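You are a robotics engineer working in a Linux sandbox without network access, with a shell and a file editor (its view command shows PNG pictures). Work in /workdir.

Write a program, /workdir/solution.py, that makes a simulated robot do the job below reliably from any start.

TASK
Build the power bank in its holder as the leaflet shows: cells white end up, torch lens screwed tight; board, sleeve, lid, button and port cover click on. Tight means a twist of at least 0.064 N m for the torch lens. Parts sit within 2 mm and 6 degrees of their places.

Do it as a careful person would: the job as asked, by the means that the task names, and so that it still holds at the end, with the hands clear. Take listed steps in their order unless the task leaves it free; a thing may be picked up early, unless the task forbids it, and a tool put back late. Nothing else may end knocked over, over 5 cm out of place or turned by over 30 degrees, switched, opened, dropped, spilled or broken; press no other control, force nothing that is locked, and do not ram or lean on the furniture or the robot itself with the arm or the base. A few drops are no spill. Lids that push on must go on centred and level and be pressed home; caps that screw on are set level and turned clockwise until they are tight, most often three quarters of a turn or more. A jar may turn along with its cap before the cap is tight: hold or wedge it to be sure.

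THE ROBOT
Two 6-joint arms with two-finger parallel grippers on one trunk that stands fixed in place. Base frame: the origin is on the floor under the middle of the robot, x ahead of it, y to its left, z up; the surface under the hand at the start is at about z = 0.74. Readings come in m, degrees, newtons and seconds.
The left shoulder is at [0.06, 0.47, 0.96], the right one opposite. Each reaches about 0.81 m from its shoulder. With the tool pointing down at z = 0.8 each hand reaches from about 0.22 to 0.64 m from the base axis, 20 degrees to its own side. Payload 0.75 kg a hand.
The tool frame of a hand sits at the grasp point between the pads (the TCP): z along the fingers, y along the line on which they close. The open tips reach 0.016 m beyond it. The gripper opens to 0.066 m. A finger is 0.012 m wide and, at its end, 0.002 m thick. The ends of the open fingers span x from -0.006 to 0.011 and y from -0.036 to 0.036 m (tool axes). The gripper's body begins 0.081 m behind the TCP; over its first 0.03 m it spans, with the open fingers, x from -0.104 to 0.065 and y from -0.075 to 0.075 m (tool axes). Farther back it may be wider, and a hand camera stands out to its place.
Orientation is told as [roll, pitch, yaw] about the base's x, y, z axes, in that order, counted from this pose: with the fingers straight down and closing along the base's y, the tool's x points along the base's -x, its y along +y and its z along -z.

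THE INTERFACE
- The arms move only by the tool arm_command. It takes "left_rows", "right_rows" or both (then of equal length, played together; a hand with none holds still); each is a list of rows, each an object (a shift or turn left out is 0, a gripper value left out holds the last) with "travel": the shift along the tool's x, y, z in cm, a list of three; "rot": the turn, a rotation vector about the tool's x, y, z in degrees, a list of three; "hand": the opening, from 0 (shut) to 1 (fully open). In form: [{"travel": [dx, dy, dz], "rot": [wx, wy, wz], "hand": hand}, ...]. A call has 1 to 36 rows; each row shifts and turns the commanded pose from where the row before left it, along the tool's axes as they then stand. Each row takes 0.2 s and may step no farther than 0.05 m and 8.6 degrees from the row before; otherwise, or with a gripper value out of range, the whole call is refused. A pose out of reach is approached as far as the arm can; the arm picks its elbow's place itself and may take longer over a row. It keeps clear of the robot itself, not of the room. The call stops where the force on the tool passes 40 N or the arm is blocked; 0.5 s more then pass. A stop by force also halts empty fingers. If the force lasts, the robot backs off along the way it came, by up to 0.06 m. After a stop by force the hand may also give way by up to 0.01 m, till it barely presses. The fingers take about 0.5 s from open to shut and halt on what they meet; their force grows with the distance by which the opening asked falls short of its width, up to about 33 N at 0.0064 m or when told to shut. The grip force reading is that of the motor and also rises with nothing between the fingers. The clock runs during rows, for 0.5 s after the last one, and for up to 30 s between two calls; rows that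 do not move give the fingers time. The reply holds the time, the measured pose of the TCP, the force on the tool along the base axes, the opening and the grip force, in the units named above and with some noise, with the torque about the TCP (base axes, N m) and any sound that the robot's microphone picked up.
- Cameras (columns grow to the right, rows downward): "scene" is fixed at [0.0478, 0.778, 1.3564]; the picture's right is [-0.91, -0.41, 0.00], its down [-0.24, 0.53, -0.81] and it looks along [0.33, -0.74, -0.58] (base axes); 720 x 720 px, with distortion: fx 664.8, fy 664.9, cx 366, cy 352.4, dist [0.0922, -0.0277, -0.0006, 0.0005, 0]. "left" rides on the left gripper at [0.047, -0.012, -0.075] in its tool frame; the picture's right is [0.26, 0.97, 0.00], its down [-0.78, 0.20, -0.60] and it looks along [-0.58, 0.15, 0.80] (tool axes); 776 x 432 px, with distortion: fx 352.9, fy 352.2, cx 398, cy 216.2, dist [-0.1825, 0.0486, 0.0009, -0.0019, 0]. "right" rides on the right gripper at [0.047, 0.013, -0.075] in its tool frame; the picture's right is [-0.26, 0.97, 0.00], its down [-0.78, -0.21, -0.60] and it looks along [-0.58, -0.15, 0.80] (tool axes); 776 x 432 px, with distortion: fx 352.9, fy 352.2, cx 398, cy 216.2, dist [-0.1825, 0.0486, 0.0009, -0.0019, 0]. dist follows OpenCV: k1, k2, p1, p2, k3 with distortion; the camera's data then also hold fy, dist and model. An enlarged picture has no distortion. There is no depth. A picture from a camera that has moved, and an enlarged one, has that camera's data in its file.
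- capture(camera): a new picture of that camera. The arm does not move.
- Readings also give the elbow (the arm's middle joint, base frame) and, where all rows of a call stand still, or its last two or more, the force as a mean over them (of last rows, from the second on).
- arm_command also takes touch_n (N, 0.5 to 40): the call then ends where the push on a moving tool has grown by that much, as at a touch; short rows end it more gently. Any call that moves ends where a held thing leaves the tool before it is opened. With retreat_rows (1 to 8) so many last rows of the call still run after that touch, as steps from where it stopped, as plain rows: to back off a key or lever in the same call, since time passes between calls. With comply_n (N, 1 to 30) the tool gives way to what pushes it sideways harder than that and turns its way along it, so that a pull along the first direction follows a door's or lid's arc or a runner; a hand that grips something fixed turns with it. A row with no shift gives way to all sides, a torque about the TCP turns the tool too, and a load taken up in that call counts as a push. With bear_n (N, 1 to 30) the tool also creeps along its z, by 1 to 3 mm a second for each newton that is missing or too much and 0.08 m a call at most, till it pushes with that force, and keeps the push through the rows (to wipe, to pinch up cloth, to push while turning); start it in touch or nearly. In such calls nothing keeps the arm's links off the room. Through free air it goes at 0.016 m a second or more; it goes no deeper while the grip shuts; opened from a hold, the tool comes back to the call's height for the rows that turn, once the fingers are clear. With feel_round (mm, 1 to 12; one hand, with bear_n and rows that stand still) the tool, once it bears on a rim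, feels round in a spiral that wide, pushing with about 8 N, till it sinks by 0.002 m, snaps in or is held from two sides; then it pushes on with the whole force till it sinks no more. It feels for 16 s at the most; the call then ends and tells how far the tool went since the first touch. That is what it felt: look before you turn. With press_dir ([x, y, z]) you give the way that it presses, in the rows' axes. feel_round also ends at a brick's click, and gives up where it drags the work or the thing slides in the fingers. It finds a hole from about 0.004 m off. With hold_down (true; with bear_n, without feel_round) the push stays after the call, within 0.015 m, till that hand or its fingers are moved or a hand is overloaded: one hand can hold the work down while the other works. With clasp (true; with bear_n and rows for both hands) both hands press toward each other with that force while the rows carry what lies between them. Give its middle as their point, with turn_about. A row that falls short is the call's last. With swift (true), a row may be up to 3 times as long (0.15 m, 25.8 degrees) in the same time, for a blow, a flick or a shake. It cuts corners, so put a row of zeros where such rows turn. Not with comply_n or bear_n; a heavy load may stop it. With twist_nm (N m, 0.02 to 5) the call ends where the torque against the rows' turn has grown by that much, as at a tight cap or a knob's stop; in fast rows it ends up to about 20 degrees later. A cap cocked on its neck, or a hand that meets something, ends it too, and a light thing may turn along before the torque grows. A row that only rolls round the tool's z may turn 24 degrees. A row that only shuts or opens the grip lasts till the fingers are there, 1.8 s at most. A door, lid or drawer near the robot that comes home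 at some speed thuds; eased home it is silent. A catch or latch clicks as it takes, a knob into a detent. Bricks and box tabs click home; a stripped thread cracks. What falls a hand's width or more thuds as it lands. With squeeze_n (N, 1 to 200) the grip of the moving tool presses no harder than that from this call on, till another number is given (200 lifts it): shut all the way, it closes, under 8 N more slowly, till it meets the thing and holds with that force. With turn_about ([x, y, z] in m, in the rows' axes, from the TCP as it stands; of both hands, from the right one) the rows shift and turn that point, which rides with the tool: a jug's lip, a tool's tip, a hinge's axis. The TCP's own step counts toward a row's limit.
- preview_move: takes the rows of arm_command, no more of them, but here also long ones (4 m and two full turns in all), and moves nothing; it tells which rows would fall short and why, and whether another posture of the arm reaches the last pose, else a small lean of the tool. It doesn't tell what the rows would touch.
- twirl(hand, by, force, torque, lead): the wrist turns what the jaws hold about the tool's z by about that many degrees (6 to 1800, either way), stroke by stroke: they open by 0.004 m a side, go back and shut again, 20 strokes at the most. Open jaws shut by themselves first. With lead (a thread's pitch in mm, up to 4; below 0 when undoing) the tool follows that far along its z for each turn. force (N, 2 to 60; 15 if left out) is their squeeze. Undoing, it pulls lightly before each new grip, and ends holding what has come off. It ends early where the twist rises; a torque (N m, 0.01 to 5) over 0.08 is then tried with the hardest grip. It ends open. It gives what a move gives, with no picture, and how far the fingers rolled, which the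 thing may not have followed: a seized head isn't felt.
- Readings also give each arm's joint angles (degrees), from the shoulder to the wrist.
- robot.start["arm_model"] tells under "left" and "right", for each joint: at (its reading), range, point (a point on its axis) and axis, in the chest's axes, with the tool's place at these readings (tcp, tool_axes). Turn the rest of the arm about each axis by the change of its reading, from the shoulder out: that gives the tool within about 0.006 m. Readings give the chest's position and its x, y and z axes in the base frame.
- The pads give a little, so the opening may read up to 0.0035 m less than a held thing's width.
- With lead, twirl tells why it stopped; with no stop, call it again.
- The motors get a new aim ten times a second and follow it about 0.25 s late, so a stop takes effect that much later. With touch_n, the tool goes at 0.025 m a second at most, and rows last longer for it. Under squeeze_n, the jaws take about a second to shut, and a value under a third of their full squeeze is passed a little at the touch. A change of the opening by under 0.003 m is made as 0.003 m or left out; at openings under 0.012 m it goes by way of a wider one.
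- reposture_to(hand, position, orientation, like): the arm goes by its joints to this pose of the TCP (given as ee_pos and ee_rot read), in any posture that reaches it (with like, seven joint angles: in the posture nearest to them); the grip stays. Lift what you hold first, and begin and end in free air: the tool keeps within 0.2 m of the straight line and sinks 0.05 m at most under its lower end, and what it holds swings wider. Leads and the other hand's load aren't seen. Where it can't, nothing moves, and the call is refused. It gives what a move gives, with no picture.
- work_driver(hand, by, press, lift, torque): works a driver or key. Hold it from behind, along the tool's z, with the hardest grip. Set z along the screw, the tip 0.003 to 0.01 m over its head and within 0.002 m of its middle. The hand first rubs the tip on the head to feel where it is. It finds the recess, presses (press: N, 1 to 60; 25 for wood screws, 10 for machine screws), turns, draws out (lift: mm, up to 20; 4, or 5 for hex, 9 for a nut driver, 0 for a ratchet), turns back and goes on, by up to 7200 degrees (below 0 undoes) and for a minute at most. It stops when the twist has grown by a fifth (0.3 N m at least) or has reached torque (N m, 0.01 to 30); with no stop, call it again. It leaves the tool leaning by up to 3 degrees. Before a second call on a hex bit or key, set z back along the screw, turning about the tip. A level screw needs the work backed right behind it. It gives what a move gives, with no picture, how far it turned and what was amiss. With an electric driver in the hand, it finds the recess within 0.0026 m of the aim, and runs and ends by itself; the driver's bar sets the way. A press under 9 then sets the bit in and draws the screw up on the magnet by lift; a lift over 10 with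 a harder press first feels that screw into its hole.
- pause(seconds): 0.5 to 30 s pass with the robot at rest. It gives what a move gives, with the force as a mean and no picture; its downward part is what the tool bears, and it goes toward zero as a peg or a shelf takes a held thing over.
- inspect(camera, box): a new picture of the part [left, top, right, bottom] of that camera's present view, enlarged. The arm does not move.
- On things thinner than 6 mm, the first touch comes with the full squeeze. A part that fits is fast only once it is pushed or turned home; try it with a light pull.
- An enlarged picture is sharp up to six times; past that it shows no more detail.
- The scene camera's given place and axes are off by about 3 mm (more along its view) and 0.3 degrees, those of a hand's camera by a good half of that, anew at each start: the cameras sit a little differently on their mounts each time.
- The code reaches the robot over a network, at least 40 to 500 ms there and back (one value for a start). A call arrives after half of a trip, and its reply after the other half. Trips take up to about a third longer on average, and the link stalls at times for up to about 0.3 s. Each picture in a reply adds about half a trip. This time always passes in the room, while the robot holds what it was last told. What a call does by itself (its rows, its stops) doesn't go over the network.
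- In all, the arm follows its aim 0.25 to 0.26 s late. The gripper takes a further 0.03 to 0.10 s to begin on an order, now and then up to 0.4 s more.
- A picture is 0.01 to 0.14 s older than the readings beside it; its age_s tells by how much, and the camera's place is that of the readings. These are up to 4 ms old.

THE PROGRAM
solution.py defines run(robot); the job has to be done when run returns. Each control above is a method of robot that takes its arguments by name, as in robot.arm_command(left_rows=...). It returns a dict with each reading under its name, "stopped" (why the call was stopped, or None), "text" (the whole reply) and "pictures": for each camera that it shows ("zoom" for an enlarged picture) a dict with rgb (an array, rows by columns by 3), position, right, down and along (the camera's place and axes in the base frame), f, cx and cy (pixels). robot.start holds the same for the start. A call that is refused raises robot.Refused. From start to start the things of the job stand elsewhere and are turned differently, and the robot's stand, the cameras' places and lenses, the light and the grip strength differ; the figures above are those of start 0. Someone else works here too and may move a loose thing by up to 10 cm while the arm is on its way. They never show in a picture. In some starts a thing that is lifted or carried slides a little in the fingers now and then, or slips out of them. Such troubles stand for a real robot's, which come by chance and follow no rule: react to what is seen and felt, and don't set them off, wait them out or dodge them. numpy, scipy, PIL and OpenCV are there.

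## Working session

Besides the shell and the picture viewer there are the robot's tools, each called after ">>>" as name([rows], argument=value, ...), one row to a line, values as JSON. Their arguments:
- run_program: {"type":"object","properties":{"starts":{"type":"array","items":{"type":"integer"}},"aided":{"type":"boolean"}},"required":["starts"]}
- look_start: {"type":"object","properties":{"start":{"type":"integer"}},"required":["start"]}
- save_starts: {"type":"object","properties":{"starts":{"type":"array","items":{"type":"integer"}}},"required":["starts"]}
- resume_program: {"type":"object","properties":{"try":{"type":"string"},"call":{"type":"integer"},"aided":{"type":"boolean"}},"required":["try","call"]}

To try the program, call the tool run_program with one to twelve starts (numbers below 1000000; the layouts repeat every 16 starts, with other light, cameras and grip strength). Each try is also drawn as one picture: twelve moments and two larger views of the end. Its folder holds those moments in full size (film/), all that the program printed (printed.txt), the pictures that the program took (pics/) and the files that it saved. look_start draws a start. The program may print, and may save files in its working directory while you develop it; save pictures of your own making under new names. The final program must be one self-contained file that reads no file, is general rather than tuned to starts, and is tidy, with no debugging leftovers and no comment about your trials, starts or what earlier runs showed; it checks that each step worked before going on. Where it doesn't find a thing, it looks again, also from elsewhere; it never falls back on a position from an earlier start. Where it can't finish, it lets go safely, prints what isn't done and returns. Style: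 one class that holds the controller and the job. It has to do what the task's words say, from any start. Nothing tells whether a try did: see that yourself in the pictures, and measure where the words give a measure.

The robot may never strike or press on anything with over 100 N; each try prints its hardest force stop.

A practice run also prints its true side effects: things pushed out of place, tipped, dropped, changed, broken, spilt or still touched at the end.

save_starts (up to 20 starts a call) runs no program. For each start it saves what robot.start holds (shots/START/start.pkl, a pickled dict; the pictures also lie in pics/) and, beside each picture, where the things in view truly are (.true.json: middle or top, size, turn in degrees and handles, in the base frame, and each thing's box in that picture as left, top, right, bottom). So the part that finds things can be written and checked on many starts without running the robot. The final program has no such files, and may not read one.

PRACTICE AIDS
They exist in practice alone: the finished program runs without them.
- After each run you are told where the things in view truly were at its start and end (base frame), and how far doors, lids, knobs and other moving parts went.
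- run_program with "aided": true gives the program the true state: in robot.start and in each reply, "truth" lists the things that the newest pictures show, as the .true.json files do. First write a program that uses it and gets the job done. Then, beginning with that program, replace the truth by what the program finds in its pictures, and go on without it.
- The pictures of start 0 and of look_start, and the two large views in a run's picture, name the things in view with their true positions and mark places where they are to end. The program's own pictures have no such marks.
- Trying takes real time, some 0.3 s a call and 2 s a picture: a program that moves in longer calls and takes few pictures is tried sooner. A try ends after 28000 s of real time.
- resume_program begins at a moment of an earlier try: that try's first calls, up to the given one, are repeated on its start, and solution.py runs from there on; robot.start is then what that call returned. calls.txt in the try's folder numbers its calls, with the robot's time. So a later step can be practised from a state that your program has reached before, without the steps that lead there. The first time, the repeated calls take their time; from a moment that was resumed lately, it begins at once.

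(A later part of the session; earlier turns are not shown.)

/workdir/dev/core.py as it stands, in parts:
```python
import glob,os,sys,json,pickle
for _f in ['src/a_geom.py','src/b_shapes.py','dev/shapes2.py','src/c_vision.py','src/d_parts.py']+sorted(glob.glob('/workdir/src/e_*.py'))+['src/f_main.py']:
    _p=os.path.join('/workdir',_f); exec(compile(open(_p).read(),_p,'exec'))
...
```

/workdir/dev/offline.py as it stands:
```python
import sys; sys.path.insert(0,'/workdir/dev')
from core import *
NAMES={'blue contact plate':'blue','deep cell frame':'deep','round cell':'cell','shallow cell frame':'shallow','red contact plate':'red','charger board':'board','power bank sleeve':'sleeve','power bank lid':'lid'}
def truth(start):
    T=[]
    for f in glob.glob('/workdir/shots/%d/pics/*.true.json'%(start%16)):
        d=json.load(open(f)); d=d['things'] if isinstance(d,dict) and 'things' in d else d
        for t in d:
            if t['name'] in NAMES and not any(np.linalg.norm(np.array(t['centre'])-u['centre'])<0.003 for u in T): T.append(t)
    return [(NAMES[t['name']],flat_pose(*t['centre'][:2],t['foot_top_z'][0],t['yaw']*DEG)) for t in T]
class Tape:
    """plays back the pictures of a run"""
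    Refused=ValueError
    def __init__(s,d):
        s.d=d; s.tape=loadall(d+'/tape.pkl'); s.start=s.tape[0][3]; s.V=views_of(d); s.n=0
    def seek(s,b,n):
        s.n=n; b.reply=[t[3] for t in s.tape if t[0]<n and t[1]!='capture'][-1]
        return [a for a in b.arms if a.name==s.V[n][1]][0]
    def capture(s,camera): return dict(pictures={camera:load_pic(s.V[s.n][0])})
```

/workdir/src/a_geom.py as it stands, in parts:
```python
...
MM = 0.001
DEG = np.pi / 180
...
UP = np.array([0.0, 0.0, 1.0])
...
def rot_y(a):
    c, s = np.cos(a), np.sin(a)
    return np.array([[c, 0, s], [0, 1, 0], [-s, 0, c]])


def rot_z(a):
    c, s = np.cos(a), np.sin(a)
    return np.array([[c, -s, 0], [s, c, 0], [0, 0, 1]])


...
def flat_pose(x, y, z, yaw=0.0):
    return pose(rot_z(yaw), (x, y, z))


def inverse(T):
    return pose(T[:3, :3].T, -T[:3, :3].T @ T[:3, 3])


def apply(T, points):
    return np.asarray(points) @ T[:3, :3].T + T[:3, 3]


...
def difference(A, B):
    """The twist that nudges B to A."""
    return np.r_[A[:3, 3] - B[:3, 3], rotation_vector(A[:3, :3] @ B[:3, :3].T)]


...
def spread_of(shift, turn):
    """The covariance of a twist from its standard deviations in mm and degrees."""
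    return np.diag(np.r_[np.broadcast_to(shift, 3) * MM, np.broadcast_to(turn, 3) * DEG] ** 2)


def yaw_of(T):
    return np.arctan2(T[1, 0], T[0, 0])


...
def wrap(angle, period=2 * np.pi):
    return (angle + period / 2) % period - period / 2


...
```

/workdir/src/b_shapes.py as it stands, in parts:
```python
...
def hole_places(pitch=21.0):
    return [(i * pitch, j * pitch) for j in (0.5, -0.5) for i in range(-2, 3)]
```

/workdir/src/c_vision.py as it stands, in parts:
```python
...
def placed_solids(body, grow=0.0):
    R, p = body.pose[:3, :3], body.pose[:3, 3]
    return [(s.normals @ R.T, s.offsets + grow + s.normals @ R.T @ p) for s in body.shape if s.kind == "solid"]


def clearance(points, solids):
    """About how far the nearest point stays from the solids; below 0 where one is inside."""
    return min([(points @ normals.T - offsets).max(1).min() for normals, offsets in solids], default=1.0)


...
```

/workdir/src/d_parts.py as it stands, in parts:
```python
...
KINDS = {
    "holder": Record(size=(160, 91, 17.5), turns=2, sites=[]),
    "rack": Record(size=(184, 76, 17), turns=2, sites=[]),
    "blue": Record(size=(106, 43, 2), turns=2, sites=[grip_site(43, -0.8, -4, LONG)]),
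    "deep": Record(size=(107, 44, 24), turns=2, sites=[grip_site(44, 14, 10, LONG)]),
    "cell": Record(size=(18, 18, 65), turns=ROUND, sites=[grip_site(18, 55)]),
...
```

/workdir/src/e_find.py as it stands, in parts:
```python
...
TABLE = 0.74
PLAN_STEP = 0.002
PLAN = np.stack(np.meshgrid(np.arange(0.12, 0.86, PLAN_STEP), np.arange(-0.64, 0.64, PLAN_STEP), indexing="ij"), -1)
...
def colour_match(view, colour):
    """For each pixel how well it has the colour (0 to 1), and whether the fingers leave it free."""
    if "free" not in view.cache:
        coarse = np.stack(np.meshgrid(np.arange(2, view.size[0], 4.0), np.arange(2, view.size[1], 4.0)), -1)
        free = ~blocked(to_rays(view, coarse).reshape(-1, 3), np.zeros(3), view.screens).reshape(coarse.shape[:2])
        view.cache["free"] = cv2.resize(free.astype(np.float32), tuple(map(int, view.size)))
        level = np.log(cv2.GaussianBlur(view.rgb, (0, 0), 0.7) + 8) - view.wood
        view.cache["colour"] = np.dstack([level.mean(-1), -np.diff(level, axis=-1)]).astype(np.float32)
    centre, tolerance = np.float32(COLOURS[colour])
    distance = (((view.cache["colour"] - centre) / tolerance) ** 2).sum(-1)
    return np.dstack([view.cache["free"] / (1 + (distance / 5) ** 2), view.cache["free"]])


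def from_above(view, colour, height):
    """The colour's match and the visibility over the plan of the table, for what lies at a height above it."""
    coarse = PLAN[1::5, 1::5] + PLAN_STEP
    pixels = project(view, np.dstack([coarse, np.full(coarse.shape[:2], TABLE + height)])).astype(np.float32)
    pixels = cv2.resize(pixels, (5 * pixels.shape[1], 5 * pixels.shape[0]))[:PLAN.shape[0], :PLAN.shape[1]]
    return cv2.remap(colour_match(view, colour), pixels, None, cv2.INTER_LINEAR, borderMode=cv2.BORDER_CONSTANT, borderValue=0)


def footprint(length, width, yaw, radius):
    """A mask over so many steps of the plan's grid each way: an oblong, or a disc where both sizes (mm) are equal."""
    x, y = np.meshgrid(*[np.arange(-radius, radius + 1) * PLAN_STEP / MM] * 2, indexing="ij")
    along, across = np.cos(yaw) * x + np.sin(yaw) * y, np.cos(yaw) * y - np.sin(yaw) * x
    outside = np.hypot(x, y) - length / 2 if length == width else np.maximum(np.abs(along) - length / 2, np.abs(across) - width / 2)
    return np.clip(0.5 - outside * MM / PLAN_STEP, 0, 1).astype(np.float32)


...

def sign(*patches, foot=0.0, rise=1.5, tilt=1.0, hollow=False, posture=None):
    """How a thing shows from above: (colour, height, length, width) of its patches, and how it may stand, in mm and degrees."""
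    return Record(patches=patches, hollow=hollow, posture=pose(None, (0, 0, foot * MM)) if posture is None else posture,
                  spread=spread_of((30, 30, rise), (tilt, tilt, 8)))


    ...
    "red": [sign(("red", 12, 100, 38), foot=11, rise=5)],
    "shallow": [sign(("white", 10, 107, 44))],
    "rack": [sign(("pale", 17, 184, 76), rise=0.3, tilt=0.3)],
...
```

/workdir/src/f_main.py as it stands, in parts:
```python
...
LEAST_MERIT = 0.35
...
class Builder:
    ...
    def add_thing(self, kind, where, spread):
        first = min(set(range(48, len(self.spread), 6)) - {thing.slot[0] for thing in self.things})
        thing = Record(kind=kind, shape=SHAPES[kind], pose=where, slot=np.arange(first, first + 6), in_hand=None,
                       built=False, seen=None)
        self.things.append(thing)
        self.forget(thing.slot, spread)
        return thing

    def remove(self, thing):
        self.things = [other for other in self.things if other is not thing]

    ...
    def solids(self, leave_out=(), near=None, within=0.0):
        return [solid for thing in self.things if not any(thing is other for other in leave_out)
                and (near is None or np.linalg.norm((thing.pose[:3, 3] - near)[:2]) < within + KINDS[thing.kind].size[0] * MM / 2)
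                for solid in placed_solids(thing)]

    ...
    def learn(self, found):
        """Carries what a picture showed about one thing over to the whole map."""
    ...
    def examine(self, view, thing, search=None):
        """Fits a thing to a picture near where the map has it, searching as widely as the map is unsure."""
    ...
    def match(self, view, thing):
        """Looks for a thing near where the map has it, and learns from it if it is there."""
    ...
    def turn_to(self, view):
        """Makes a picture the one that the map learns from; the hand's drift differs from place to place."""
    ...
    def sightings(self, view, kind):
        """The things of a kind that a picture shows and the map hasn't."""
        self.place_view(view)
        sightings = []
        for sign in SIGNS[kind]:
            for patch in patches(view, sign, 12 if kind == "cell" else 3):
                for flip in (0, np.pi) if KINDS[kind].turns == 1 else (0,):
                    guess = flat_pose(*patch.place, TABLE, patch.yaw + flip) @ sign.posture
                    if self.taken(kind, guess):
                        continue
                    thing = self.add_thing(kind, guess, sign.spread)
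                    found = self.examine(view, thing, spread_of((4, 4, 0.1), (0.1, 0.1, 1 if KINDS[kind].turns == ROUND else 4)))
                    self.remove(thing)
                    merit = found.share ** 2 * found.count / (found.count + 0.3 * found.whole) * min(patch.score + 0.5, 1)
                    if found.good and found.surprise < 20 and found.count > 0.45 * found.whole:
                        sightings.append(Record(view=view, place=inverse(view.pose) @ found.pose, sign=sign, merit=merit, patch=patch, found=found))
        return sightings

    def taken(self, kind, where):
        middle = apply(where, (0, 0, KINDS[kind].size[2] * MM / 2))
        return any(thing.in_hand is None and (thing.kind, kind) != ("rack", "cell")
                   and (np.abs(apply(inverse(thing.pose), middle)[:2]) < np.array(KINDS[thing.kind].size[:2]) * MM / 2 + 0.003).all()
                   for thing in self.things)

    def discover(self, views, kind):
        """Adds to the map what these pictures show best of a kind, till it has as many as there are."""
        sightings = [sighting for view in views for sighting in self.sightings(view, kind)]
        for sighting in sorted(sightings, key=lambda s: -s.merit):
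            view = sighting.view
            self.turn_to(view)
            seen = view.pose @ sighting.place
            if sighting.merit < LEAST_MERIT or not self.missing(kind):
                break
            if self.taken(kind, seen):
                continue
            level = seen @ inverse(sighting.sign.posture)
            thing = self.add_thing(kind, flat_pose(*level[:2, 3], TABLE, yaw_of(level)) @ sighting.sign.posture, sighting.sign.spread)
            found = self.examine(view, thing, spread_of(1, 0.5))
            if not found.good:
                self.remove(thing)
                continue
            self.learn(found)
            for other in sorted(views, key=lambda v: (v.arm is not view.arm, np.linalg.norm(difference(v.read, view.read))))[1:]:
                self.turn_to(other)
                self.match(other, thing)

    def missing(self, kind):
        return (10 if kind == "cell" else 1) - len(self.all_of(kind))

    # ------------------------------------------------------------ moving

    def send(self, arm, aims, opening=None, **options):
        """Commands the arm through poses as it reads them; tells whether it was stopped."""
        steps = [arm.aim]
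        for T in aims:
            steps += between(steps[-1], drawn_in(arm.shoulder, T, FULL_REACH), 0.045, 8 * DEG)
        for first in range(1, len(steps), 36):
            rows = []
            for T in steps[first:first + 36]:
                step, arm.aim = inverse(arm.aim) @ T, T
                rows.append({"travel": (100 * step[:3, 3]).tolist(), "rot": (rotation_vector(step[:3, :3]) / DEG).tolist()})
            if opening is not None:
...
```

```bash
cd /workdir; python3 - <<'EOF'
p='src/e_find.py'; s=open(p).read()
a=s.index("def footprint("); b=s.index("def sign(")
s=s[:a]+'''def stencil(length, width, yaw, sign):
    """Weights over the plan's grid that count for an oblong (a disc where both sizes are equal) and against its surroundings."""
    radius = int(np.hypot(length + 12, width + 12) * MM / PLAN_STEP / 2) + 1
    steps = np.arange(-radius, radius + 1) * PLAN_STEP / MM
    xy = np.stack(np.meshgrid(steps, steps, indexing="ij"), -1) @ rot_z(yaw)[:2, :2]
    outside = np.linalg.norm(xy, axis=-1) - length / 2 if length == width else (np.abs(xy) - (length / 2, width / 2)).max(-1)

    def within(distance):
        return np.clip(0.5 - distance * MM / PLAN_STEP, 0, 1)

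    body = within(outside) - sign.hollow * within(outside + 4)
    against = [within(outside - 6) - within(outside)]
    if sign.dots:
        against.append(within(np.linalg.norm(xy[:, :, None] - hole_places(), axis=-1).min(-1) - sign.dots / 2))
        body -= against[-1]
    return (body / body.sum() - sum(0.6 * part / part.sum() for part in against)).astype(np.float32)


def patches(view, sign, most):
    """The places and turns at which a picture best shows a sign."""
    layers = [from_above(view, colour, height * MM) for colour, height, _, _ in sign.patches]
    rows, columns = np.nonzero(layers[0] > 0.5)
    if len(rows) < 5:
        return []
    box = np.s_[max(rows.min() - 40, 0):rows.max() + 40, max(columns.min() - 40, 0):columns.max() + 40]
    yaws = [0.0] if all(length == width for _, _, length, width in sign.patches) else np.arange(0, np.pi, 10 * DEG)
    scores = np.array([np.mean([cv2.filter2D(layer[box], -1, stencil(length, width, yaw, sign), borderType=cv2.BORDER_CONSTANT)
                                for layer, (_, _, length, width) in zip(layers, sign.patches)], axis=0) for yaw in yaws])
    best, found = scores.max(0), []
    while len(found) < most and best.max() > 0.25:
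        at = np.unravel_index(best.argmax(), best.shape)
        found.append(Record(score=best[at], place=PLAN[box][at], yaw=yaws[scores[(slice(None),) + at].argmax()]))
        best[np.linalg.norm(PLAN[box] - found[-1].place, axis=-1) < 0.75 * sign.patches[0][3] * MM] = 0
    return found


'''+s[b:]
s=s.replace("hollow=False, posture=None):","hollow=False, dots=0, posture=None):").replace("hollow=hollow, posture","hollow=hollow, dots=dots, posture")
s=s.replace('sign(("white", 10, 107, 44))','sign(("white", 10, 107, 44), dots=10)')
s=s.replace('''"""For each pixel how well it has the colour (0 to 1), and whether the fingers leave it free."""''','''"""For each pixel that the fingers leave free, how well it has the colour (0 to 1)."""''')
s=s.replace('''np.dstack([view.cache["free"] / (1 + (distance / 5) ** 2), view.cache["free"]])''','''view.cache["free"] / (1 + (distance / 5) ** 2)''')
s=s.replace("The colour's match and the visibility over","The colour's match over")
open(p,'w').write(s)
p='src/f_main.py'; s=open(p).read()
s=s.replace("merit = found.share ** 2 * found.count / (found.count + 0.3 * found.whole) * min(patch.score + 0.5, 1)","merit = found.share ** 2 * found.count / (found.count + 0.3 * found.whole) * (0.5 + 0.6 * patch.score)")
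s=s.replace('''        middle = apply(where, (0, 0, KINDS[kind].size[2] * MM / 2))
        return any(''','''        middle = apply(where, (0, 0, KINDS[kind].size[2] * MM / 2))
        return clearance(middle[None], self.fixtures) < 0 or any(''')
a=s.index("    def discover("); b=s.index("    def missing(")
s=s[:a]+'''    def discover(self, views, kind):
        """Adds to the map what these pictures show best of a kind, till it has as many as there are."""
        sightings = [sighting for view in views for sighting in self.sightings(view, kind)]
        for sighting in sorted(sightings, key=lambda s: -s.merit):
            if sighting.merit > LEAST_MERIT and self.missing(kind):
                self.adopt(kind, sighting, views)

    def adopt(self, kind, sighting, views):
        """Enters a sighting in the map, unless the other pictures speak against it."""
        view, posture = sighting.view, sighting.sign.posture
        self.turn_to(view)
        level = view.pose @ sighting.place @ inverse(posture)
        where = flat_pose(*level[:2, 3], TABLE, yaw_of(level)) @ posture
        if self.taken(kind, where):
            return
        before = self.spread.copy(), [arm.error.copy() for arm in self.arms], [(thing.pose, thing.in_hand) for thing in self.things]
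        thing = self.add_thing(kind, where, sighting.sign.spread)
        found = self.examine(view, thing, spread_of(1, 0.5))
        votes = [found.good]
        if found.good:
            self.learn(found)
            for other in sorted(views, key=lambda v: (v.arm is not view.arm, np.linalg.norm(difference(v.read, view.read))))[1:]:
                self.turn_to(other)
                found = self.match(other, thing)
                if found and found.count > 0.6 * found.whole:
                    votes.append(found.good)
        if np.mean(votes) < 0.55:
            self.remove(thing)
            self.spread = before[0]
            for arm, error in zip(self.arms, before[1]):
                arm.error = error
            for other, poses in zip(self.things, before[2]):
                other.pose, other.in_hand = poses
        elif kind == "holder":
            self.fixtures = fixtures_round(thing.pose)

'''+s[b:]
open(p,'w').write(s)
p='src/d_parts.py'; s=open(p).read()
s+='''

def fixtures_round(holder):
    """The leaflet that leans behind the holder and the wall behind that, as solids."""
    facing = flat_pose(*holder[:3, 3], wrap(yaw_of(holder) + np.pi / 2, np.pi))
    leaflet = Record(kind="solid", normals=np.array([rot_y(30 * DEG) @ (-1, 0, 0), (0, 1, 0), (0, -1, 0), UP]),
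                     offsets=np.array([-0.114 * np.cos(30 * DEG), 0.218, 0.218, 0.27]))
    wall = Record(kind="solid", normals=np.array([[-1.0, 0, 0]]), offsets=np.array([-0.31]))
    return placed_solids(Record(shape=[leaflet, wall], pose=facing))
'''
open(p,'w').write(s)
EOF
cd dev; python3 -c "
from core import *
print(rot_y(30*DEG)@(-1,0,0))"; OMP_NUM_THREADS=1 OPENBLAS_NUM_THREADS=1 python3 v3.py '019_*' | sed 's/MISS cell.*MISS/../'
```

```text
[-0.87  0.    0.5 ]
18 33s err 6.6 holder 0.70/0.54 deep!! 0.00/0.00 blue 0.62/0.00 red 0.73/0.00 shallow 0.68/0.00 rack 0.43/0.00 sleeve 0.48/0.00 lid 0.75/0.51 board 0.54/0.00 cell 0.55/0.36 lens 0.47/0.00 button 0.75/0.00 cover 0.79/0.34 MISS deep [345.0 75.0 740.0 0.0 0.0 -75.0]
16 34s err 3.2 holder 0.73/0.48 deep 0.48/0.30 blue 0.61/0.00 red 0.72/0.00 shallow 0.73/0.00 rack 0.41/0.00 sleeve 0.38/0.00 lid 0.60/0.38 board 0.46/0.00 cell 0.51/0.00 lens 0.63/0.00 button 0.76/0.38 cover 0.78/0.25
19 33s err 13.1 holder 0.68/0.56 deep!! 0.00/0.27 blue 0.59/0.00 red 0.71/0.23 shallow 0.65/0.00 rack 0.42/0.00 sleeve 0.40/0.00 lid 0.69/0.47 board 0.49/0.00 cell 0.36/0.00 lens 0.59/0.00 button 0.76/0.00 cover 0.78/0.51 MISS deep [363.0 258.0 740.0 0.0 0.0 -174.0] .. cell [469.0 219.0 744.0 0.0 0.0 -90.0]
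20 37s err 4.7 holder 0.68/0.44 deep 0.52/0.26 blue 0.59/0.00 red 0.73/0.00 shallow 0.73/0.26 rack 0.45/0.00 sleeve 0.47/0.00 lid 0.74/0.53 board 0.53/0.00 cell 0.54/0.22 lens 0.76/0.00 button 0.75/0.00 cover 0.78/0.36
21 38s err 1.5 holder 0.72/0.49 deep 0.52/0.00 blue 0.61/0.00 red 0.71/0.00 shallow 0.74/0.36 rack 0.47/0.00 sleeve!! 0.00/0.34 lid 0.69/0.49 board 0.58/0.36 cell 0.58/0.39 lens 0.75/0.00 button 0.74/0.00 cover 0.78/0.60 MISS sleeve [679.0 -200.0 740.0 0.0 0.0 -161.0]
23 37s err 9.7 holder 0.74/0.56 deep 0.54/0.34 blue 0.60/0.29 red 0.73/0.00 shallow 0.70/0.00 rack!! 0.00/0.35 sleeve 0.38/0.24 lid 0.70/0.50 board 0.53/0.00 cell 0.42/0.00 lens 0.74/0.30 button 0.71/0.00 cover 0.79/0.45
24 38s err 5.8 holder 0.74/0.53 deep 0.51/0.00 blue 0.63/0.00 red 0.71/0.00 shallow 0.65/0.23 rack 0.39/0.00 sleeve 0.51/0.00 lid 0.69/0.50 board 0.53/0.31 cell 0.52/0.00 lens 0.77/0.00 button 0.75/0.00 cover 0.78/0.34
26 37s err 2.6 holder 0.75/0.48 deep 0.55/0.32 blue 0.62/0.28 red 0.71/0.00 shallow 0.69/0.38 rack 0.43/0.00 sleeve 0.40/0.00 lid 0.76/0.50 board 0.47/0.31 cell 0.52/0.00 lens 0.65/0.51 button 0.75/0.00 cover 0.77/0.00
29 32s err 4.7 holder 0.73/0.55 deep 0.47/0.28 blue 0.60/0.28 red 0.70/0.00 shallow 0.68/0.34 rack 0.52/0.00 sleeve 0.37/0.00 lid 0.47/0.34 board 0.53/0.31 cell 0.54/0.00 lens 0.72/0.00 button 0.76/0.00 cover 0.75/0.00
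27 34s err 3.7 holder 0.77/0.57 deep 0.52/0.00 blue 0.62/0.28 red 0.72/0.00 shallow 0.70/0.24 rack 0.44/0.00 sleeve 0.41/0.00 lid 0.65/0.46 board 0.62/0.38 cell 0.46/0.00 lens 0.66/0.00 button 0.71/0.00 cover 0.79/0.00
```

```bash
cd /workdir; ls; ls src dev runs | head -120; wc -l src/* dev/shapes2.py dev/harness.py; cat mk.sh
```

```text
__pycache__
dev
mk.sh
old
pics
runs
shots
solution.py
src
start0
dev:
ba.py
bot.py
core.py
dims.py
dry.py
e2.py
e3.py
e4.py
e5.py
e6.py
e7.py
e8.py
e9.py
harness.py
kin.py
lib.py
mont.py
offline.py
ortho.py
plot.py
rect.py
seed1.py
shapes2.py
shapes_dev.py
show.py
t1.py
t2.py
t3.py
t4.py
t5.py
t6.py
t7.py
t8.py
v
v1.py
v2.py
v3.py
v4.py
v5.py
v6.py
v7.py
v8.py
v9.py
x1.py
x2.py
x3.py
x4.py

runs:
002_start0
003_start1
004_start1
005_start1
006_start1
006_start12
006_start13
006_start9
007_start1
008_start1
008_start9
009_start1
010_start1
011_start1
012_start1
013_start1
014_start1
015_start1
016_start1
017_start1
018_start1
019_start16
019_start18
019_start19
019_start20
019_start21
019_start23
019_start24
019_start26
019_start27
019_start29

src:
a_geom.py
b_shapes.py
c_vision.py
d_parts.py
e_find.py
f_main.py
  187 src/a_geom.py
   94 src/b_shapes.py
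  276 src/c_vision.py
   64 src/d_parts.py
  113 src/e_find.py
  489 src/f_main.py
   43 dev/shapes2.py
   61 dev/harness.py
 1327 total
#!/bin/bash
# usage: mk.sh dev/files...
cd /workdir; cat src/a_geom.py src/b_shapes.py dev/shapes2.py src/c_vision.py src/d_parts.py $(ls src/e_*.py 2>/dev/null) src/f_main.py "$@" > solution.py; python3 -m py_compile solution.py
```

```bash
cd /workdir; cat src/a_geom.py src/b_shapes.py
```

```text
"""Builds the power bank in its holder, steering both arms by what their cameras see."""
from types import SimpleNamespace as Record

import cv2
import numpy as np

MM = 0.001
DEG = np.pi / 180
HANDS = ("left", "right")
DOWN = np.diag([-1.0, 1.0, -1.0])
UP = np.array([0.0, 0.0, 1.0])


# ---------------------------------------------------------------- poses

def rotation(vector):
    return cv2.Rodrigues(np.asarray(vector, float))[0]


def rotation_vector(R):
    half = 0.5 * np.array([R[2, 1] - R[1, 2], R[0, 2] - R[2, 0], R[1, 0] - R[0, 1]])
    sine, cosine = np.linalg.norm(half), (np.trace(R) - 1) / 2
    if sine < 1e-6:
        return half if cosine > 0 else cv2.Rodrigues(np.ascontiguousarray(R))[0].ravel()
    return half * np.arctan2(sine, cosine) / sine


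def rot_x(a):
    c, s = np.cos(a), np.sin(a)
    return np.array([[1, 0, 0], [0, c, -s], [0, s, c]])


def rot_y(a):
    c, s = np.cos(a), np.sin(a)
    return np.array([[c, 0, s], [0, 1, 0], [-s, 0, c]])


def rot_z(a):
    c, s = np.cos(a), np.sin(a)
    return np.array([[c, -s, 0], [s, c, 0], [0, 0, 1]])


def pose(R=None, p=(0, 0, 0)):
    T = np.eye(4)
    if R is not None:
        T[:3, :3] = R
    T[:3, 3] = p
    return T


def flat_pose(x, y, z, yaw=0.0):
    return pose(rot_z(yaw), (x, y, z))


def inverse(T):
    return pose(T[:3, :3].T, -T[:3, :3].T @ T[:3, 3])


def apply(T, points):
    return np.asarray(points) @ T[:3, :3].T + T[:3, 3]


def shifted(T, by):
    return pose(T[:3, :3], T[:3, 3] + by)


def nudged(T, twist):
    """T shifted by twist[:3] and turned about its own origin by twist[3:], both in the outer axes."""
    return pose(rotation(twist[3:]) @ T[:3, :3], T[:3, 3] + twist[:3])


def difference(A, B):
    """The twist that nudges B to A."""
    return np.r_[A[:3, 3] - B[:3, 3], rotation_vector(A[:3, :3] @ B[:3, :3].T)]


def lever(origin, point):
    """Turns a twist about one point into the same motion told about another."""
    L = np.eye(6)
    L[:3, 3:] = -skew(point - origin)
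    return L


def turned_axes(T):
    """Turns a twist in T's axes into one in the outer axes."""
    return np.kron(np.eye(2), T[:3, :3])


def spread_of(shift, turn):
    """The covariance of a twist from its standard deviations in mm and degrees."""
    return np.diag(np.r_[np.broadcast_to(shift, 3) * MM, np.broadcast_to(turn, 3) * DEG] ** 2)


def yaw_of(T):
    return np.arctan2(T[1, 0], T[0, 0])


def tilt_of(T):
    return np.arccos(np.clip(T[2, 2], -1, 1))


def wrap(angle, period=2 * np.pi):
    return (angle + period / 2) % period - period / 2


def unit(v):
    v = np.asarray(v, float)
    return v / np.maximum(np.linalg.norm(v, axis=-1, keepdims=True), 1e-12)


def skew(v):
    return np.array([[0, -v[2], v[1]], [v[2], 0, -v[0]], [-v[1], v[0], 0]])


def orthonormal(R):
    u, _, vt = np.linalg.svd(R)
    return u @ vt


def between(A, B, step, turn):
    """Poses on the straight way from A to B, A left out."""
    d = difference(B, A)
    n = int(max(1, np.ceil(np.linalg.norm(d[:3]) / step), np.ceil(np.linalg.norm(d[3:]) / turn)))
    return [nudged(A, d * k / n) for k in range(1, n + 1)]


# ---------------------------------------------------------------- kinematics

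UPPER_ARM = np.array([0.05955, 0.0, 0.30])
FOREARM = 0.30
WRIST = 0.19974
JOINT_LOW = np.array([-175, -104, 2, -175, -105, -175]) * DEG
JOINT_HIGH = np.array([175, 70, 178, 175, 126, 175]) * DEG


def forward(shoulder, q):
    """The tool's pose, and the axis of each joint with a point on it."""
    R1 = rot_z(q[0])
    R2 = R1 @ rot_y(q[1])
    R3 = R2 @ rot_y(q[2])
    R4 = R3 @ rot_z(q[3])
    R5 = R4 @ rot_y(q[4])
    elbow = shoulder + R2 @ UPPER_ARM
    wrist = elbow + FOREARM * R3[:, 2]
    axes = np.array([UP, R1[:, 1], R1[:, 1], R3[:, 2], R4[:, 1], R5[:, 2]])
    points = np.array([shoulder, shoulder, elbow, wrist, wrist, wrist])
    return pose(R5 @ rot_z(q[5]), wrist + WRIST * R5[:, 2]), axes, points


def jacobian(shoulder, q, at=None):
    """How a point that rides with the tool (the TCP if none is given) shifts and turns with each joint."""
    T, axes, points = forward(shoulder, q)
    return np.vstack([np.cross(axes, (T[:3, 3] if at is None else at) - points).T, axes.T])


def stretch(shoulder, T):
    """The distance from the shoulder to the wrist."""
    return np.linalg.norm(T[..., :3, 3] - WRIST * T[..., :3, 2] - shoulder, axis=-1)


def drawn_in(shoulder, T, reach):
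    """T shifted level toward the shoulder till it is within reach."""
    w = T[:3, 3] - WRIST * T[:3, 2] - shoulder
    room = np.sqrt(max(reach ** 2 - w[2] ** 2, 0.01))
    return shifted(T, np.r_[w[:2], 0] * min(room / np.hypot(w[0], w[1]) - 1, 0))


def joints_for(shoulder, T):
    """The elbow-up joint angles for a tool pose; for one out of reach, those of the stretched arm."""
    w = T[:3, 3] - WRIST * T[:3, 2] - shoulder
    upper, offset = np.linalg.norm(UPPER_ARM), np.arctan2(UPPER_ARM[0], UPPER_ARM[2])
    bend = np.arccos(np.clip((w @ w - upper ** 2 - FOREARM ** 2) / (2 * upper * FOREARM), -1, 1))
    lean = np.arctan2(np.hypot(w[0], w[1]), w[2]) - np.arctan2(FOREARM * np.sin(bend), upper + FOREARM * np.cos(bend))
    waist = np.arctan2(w[1], w[0])
    R = (rot_z(waist) @ rot_y(lean + bend)).T @ T[:3, :3]
    return np.array([waist, lean - offset, bend + offset, np.arctan2(R[1, 2], R[0, 2]),
                     np.arccos(np.clip(R[2, 2], -1, 1)), np.arctan2(R[2, 1], -R[2, 0])])


def read_pose(reply, hand):
    roll, pitch, yaw = np.array(reply[hand + "_ee_rot"]) * DEG
    return pose(rot_z(yaw) @ rot_y(pitch) @ rot_x(roll) @ DOWN, reply[hand + "_ee_pos"])


def camera_pose(picture):
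    return pose(orthonormal(np.array([picture["right"], picture["down"], picture["along"]], float).T), picture["position"])


# ---------------------------------------------------------------- shapes
# A shape is a list of pieces, in mm, with its origin under its middle and x along its length.
# An edge carries a tint: weights of log R, G, B that give more on its inner side than on its outer.

BRIGHT, DARK = (0.33, 0.34, 0.33), (-0.33, -0.34, -0.33)
RED, UNRED = (1, -1, 0), (-1, 1, 0)
BLUE, UNBLUE = (-1, 0, 1), (1, 0, -1)
GREEN, YELLOW, PALE = (-1, 1, 0), (0.5, 0.5, -1), (0, 0, 1)


def oblong(length, width, corner=0.0, at=(0, 0), step=2.0):
    """Points and outward normals along the straight sides of a rectangle."""
    points, normals = [], []
    for normal, offset, span in (((1, 0), length, width), ((-1, 0), length, width),
                                 ((0, 1), width, length), ((0, -1), width, length)):
        half = span / 2 - corner - 0.8
        along = np.linspace(-half, half, max(2, int(round(span / step - 0.1))))
        points.append(np.array(normal) * offset / 2 + np.outer(along, normal[::-1]) + at)
        normals.append(np.tile(normal, (len(along), 1)))
    return np.vstack(points), np.vstack(normals).astype(float)


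def circles(diameter, places=((0, 0),), count=20, gap=0.0):
    """Points and outward normals round circles, leaving out what lies within gap of their x axis."""
    angle = (np.arange(count) + 0.5) * 2 * np.pi / count
    normals = np.c_[np.cos(angle), np.sin(angle)]
    normals = normals[np.abs(normals[:, 1]) >= gap]
    return np.vstack([normals * diameter / 2 + p for p in places]), np.tile(normals, (len(places), 1))


def raised(xy, z):
    return np.c_[xy, np.full(len(xy), float(z))]


def top_edge(loop, z, outline, crease=None):
    """The edge of a top face: outline where the side face is hidden, crease where it shows."""
    side = raised(loop[1], 0)
    return Record(kind="edge", point=raised(loop[0], z) * MM, out=side, face=np.tile(UP, (len(side), 1)),
                  other=side, tints=(outline, crease))


def hole_edge(loop, z, near, far):
    """The edge of an opening in a top face: near where its wall is hidden, far where the wall shows."""
    edge = top_edge(loop, z, near, far)
    edge.other = -edge.out
    return edge


def marking(loop, z, tint):
    return top_edge(loop, z, tint, tint)


def foot_edge(loop, z, tint):
    side = raised(loop[1], 0)
    down = np.tile(-UP, (len(side), 1))
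    return Record(kind="edge", point=raised(loop[0], z) * MM, out=down, face=side, other=down, tints=(tint, None))


def flanks(diameter, low, high, tint, places=((0, 0),), step=2.0):
    """The outline of upright cylinders, which depends on the view."""
    heights = np.linspace(low, high, max(2, int(round((high - low) / step - 0.1))))
    return Record(kind="flank", axis=np.array([(x, y, z) for x, y in places for z in heights]) * MM,
                  radius=diameter / 2 * MM, tints=(tint, None))


def corners(length, width, corner=0.0):
    return [(sx * (length / 2 - corner), sy * (width / 2 - corner)) for sx, sy in ((1, 1), (-1, 1), (-1, -1), (1, -1))]


def prism(normals, offsets, low, high, at):
    normals = np.vstack([raised(normals, 0), UP, -UP])
    return Record(kind="solid", normals=normals, offsets=(np.r_[offsets, high, -low] + normals[:, :2] @ at) * MM)


def block(length, width, low, high, corner=0.0, at=(0, 0)):
    angle = np.arange(8) * np.pi / 4
    normals = np.c_[np.cos(angle), np.sin(angle)]
    return prism(normals, np.abs(normals) @ (length / 2 - corner, width / 2 - corner) + corner, low, high, at)


def walls(length, width, low, high, thick, corner=0.0):
    return ([block(length - corner, thick, low, high, at=(0, side * (width - thick) / 2)) for side in (1, -1)]
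            + [block(thick, width - corner, low, high, at=(side * (length - thick) / 2, 0)) for side in (1, -1)])


def drum(diameter, low, high, at=(0, 0)):
    angle = np.arange(16) * np.pi / 8
    return prism(np.c_[np.cos(angle), np.sin(angle)], np.full(16, 0.49 * diameter), low, high, at)


def hole_places(pitch=21.0):
    return [(i * pitch, j * pitch) for j in (0.5, -0.5) for i in range(-2, 3)]
```

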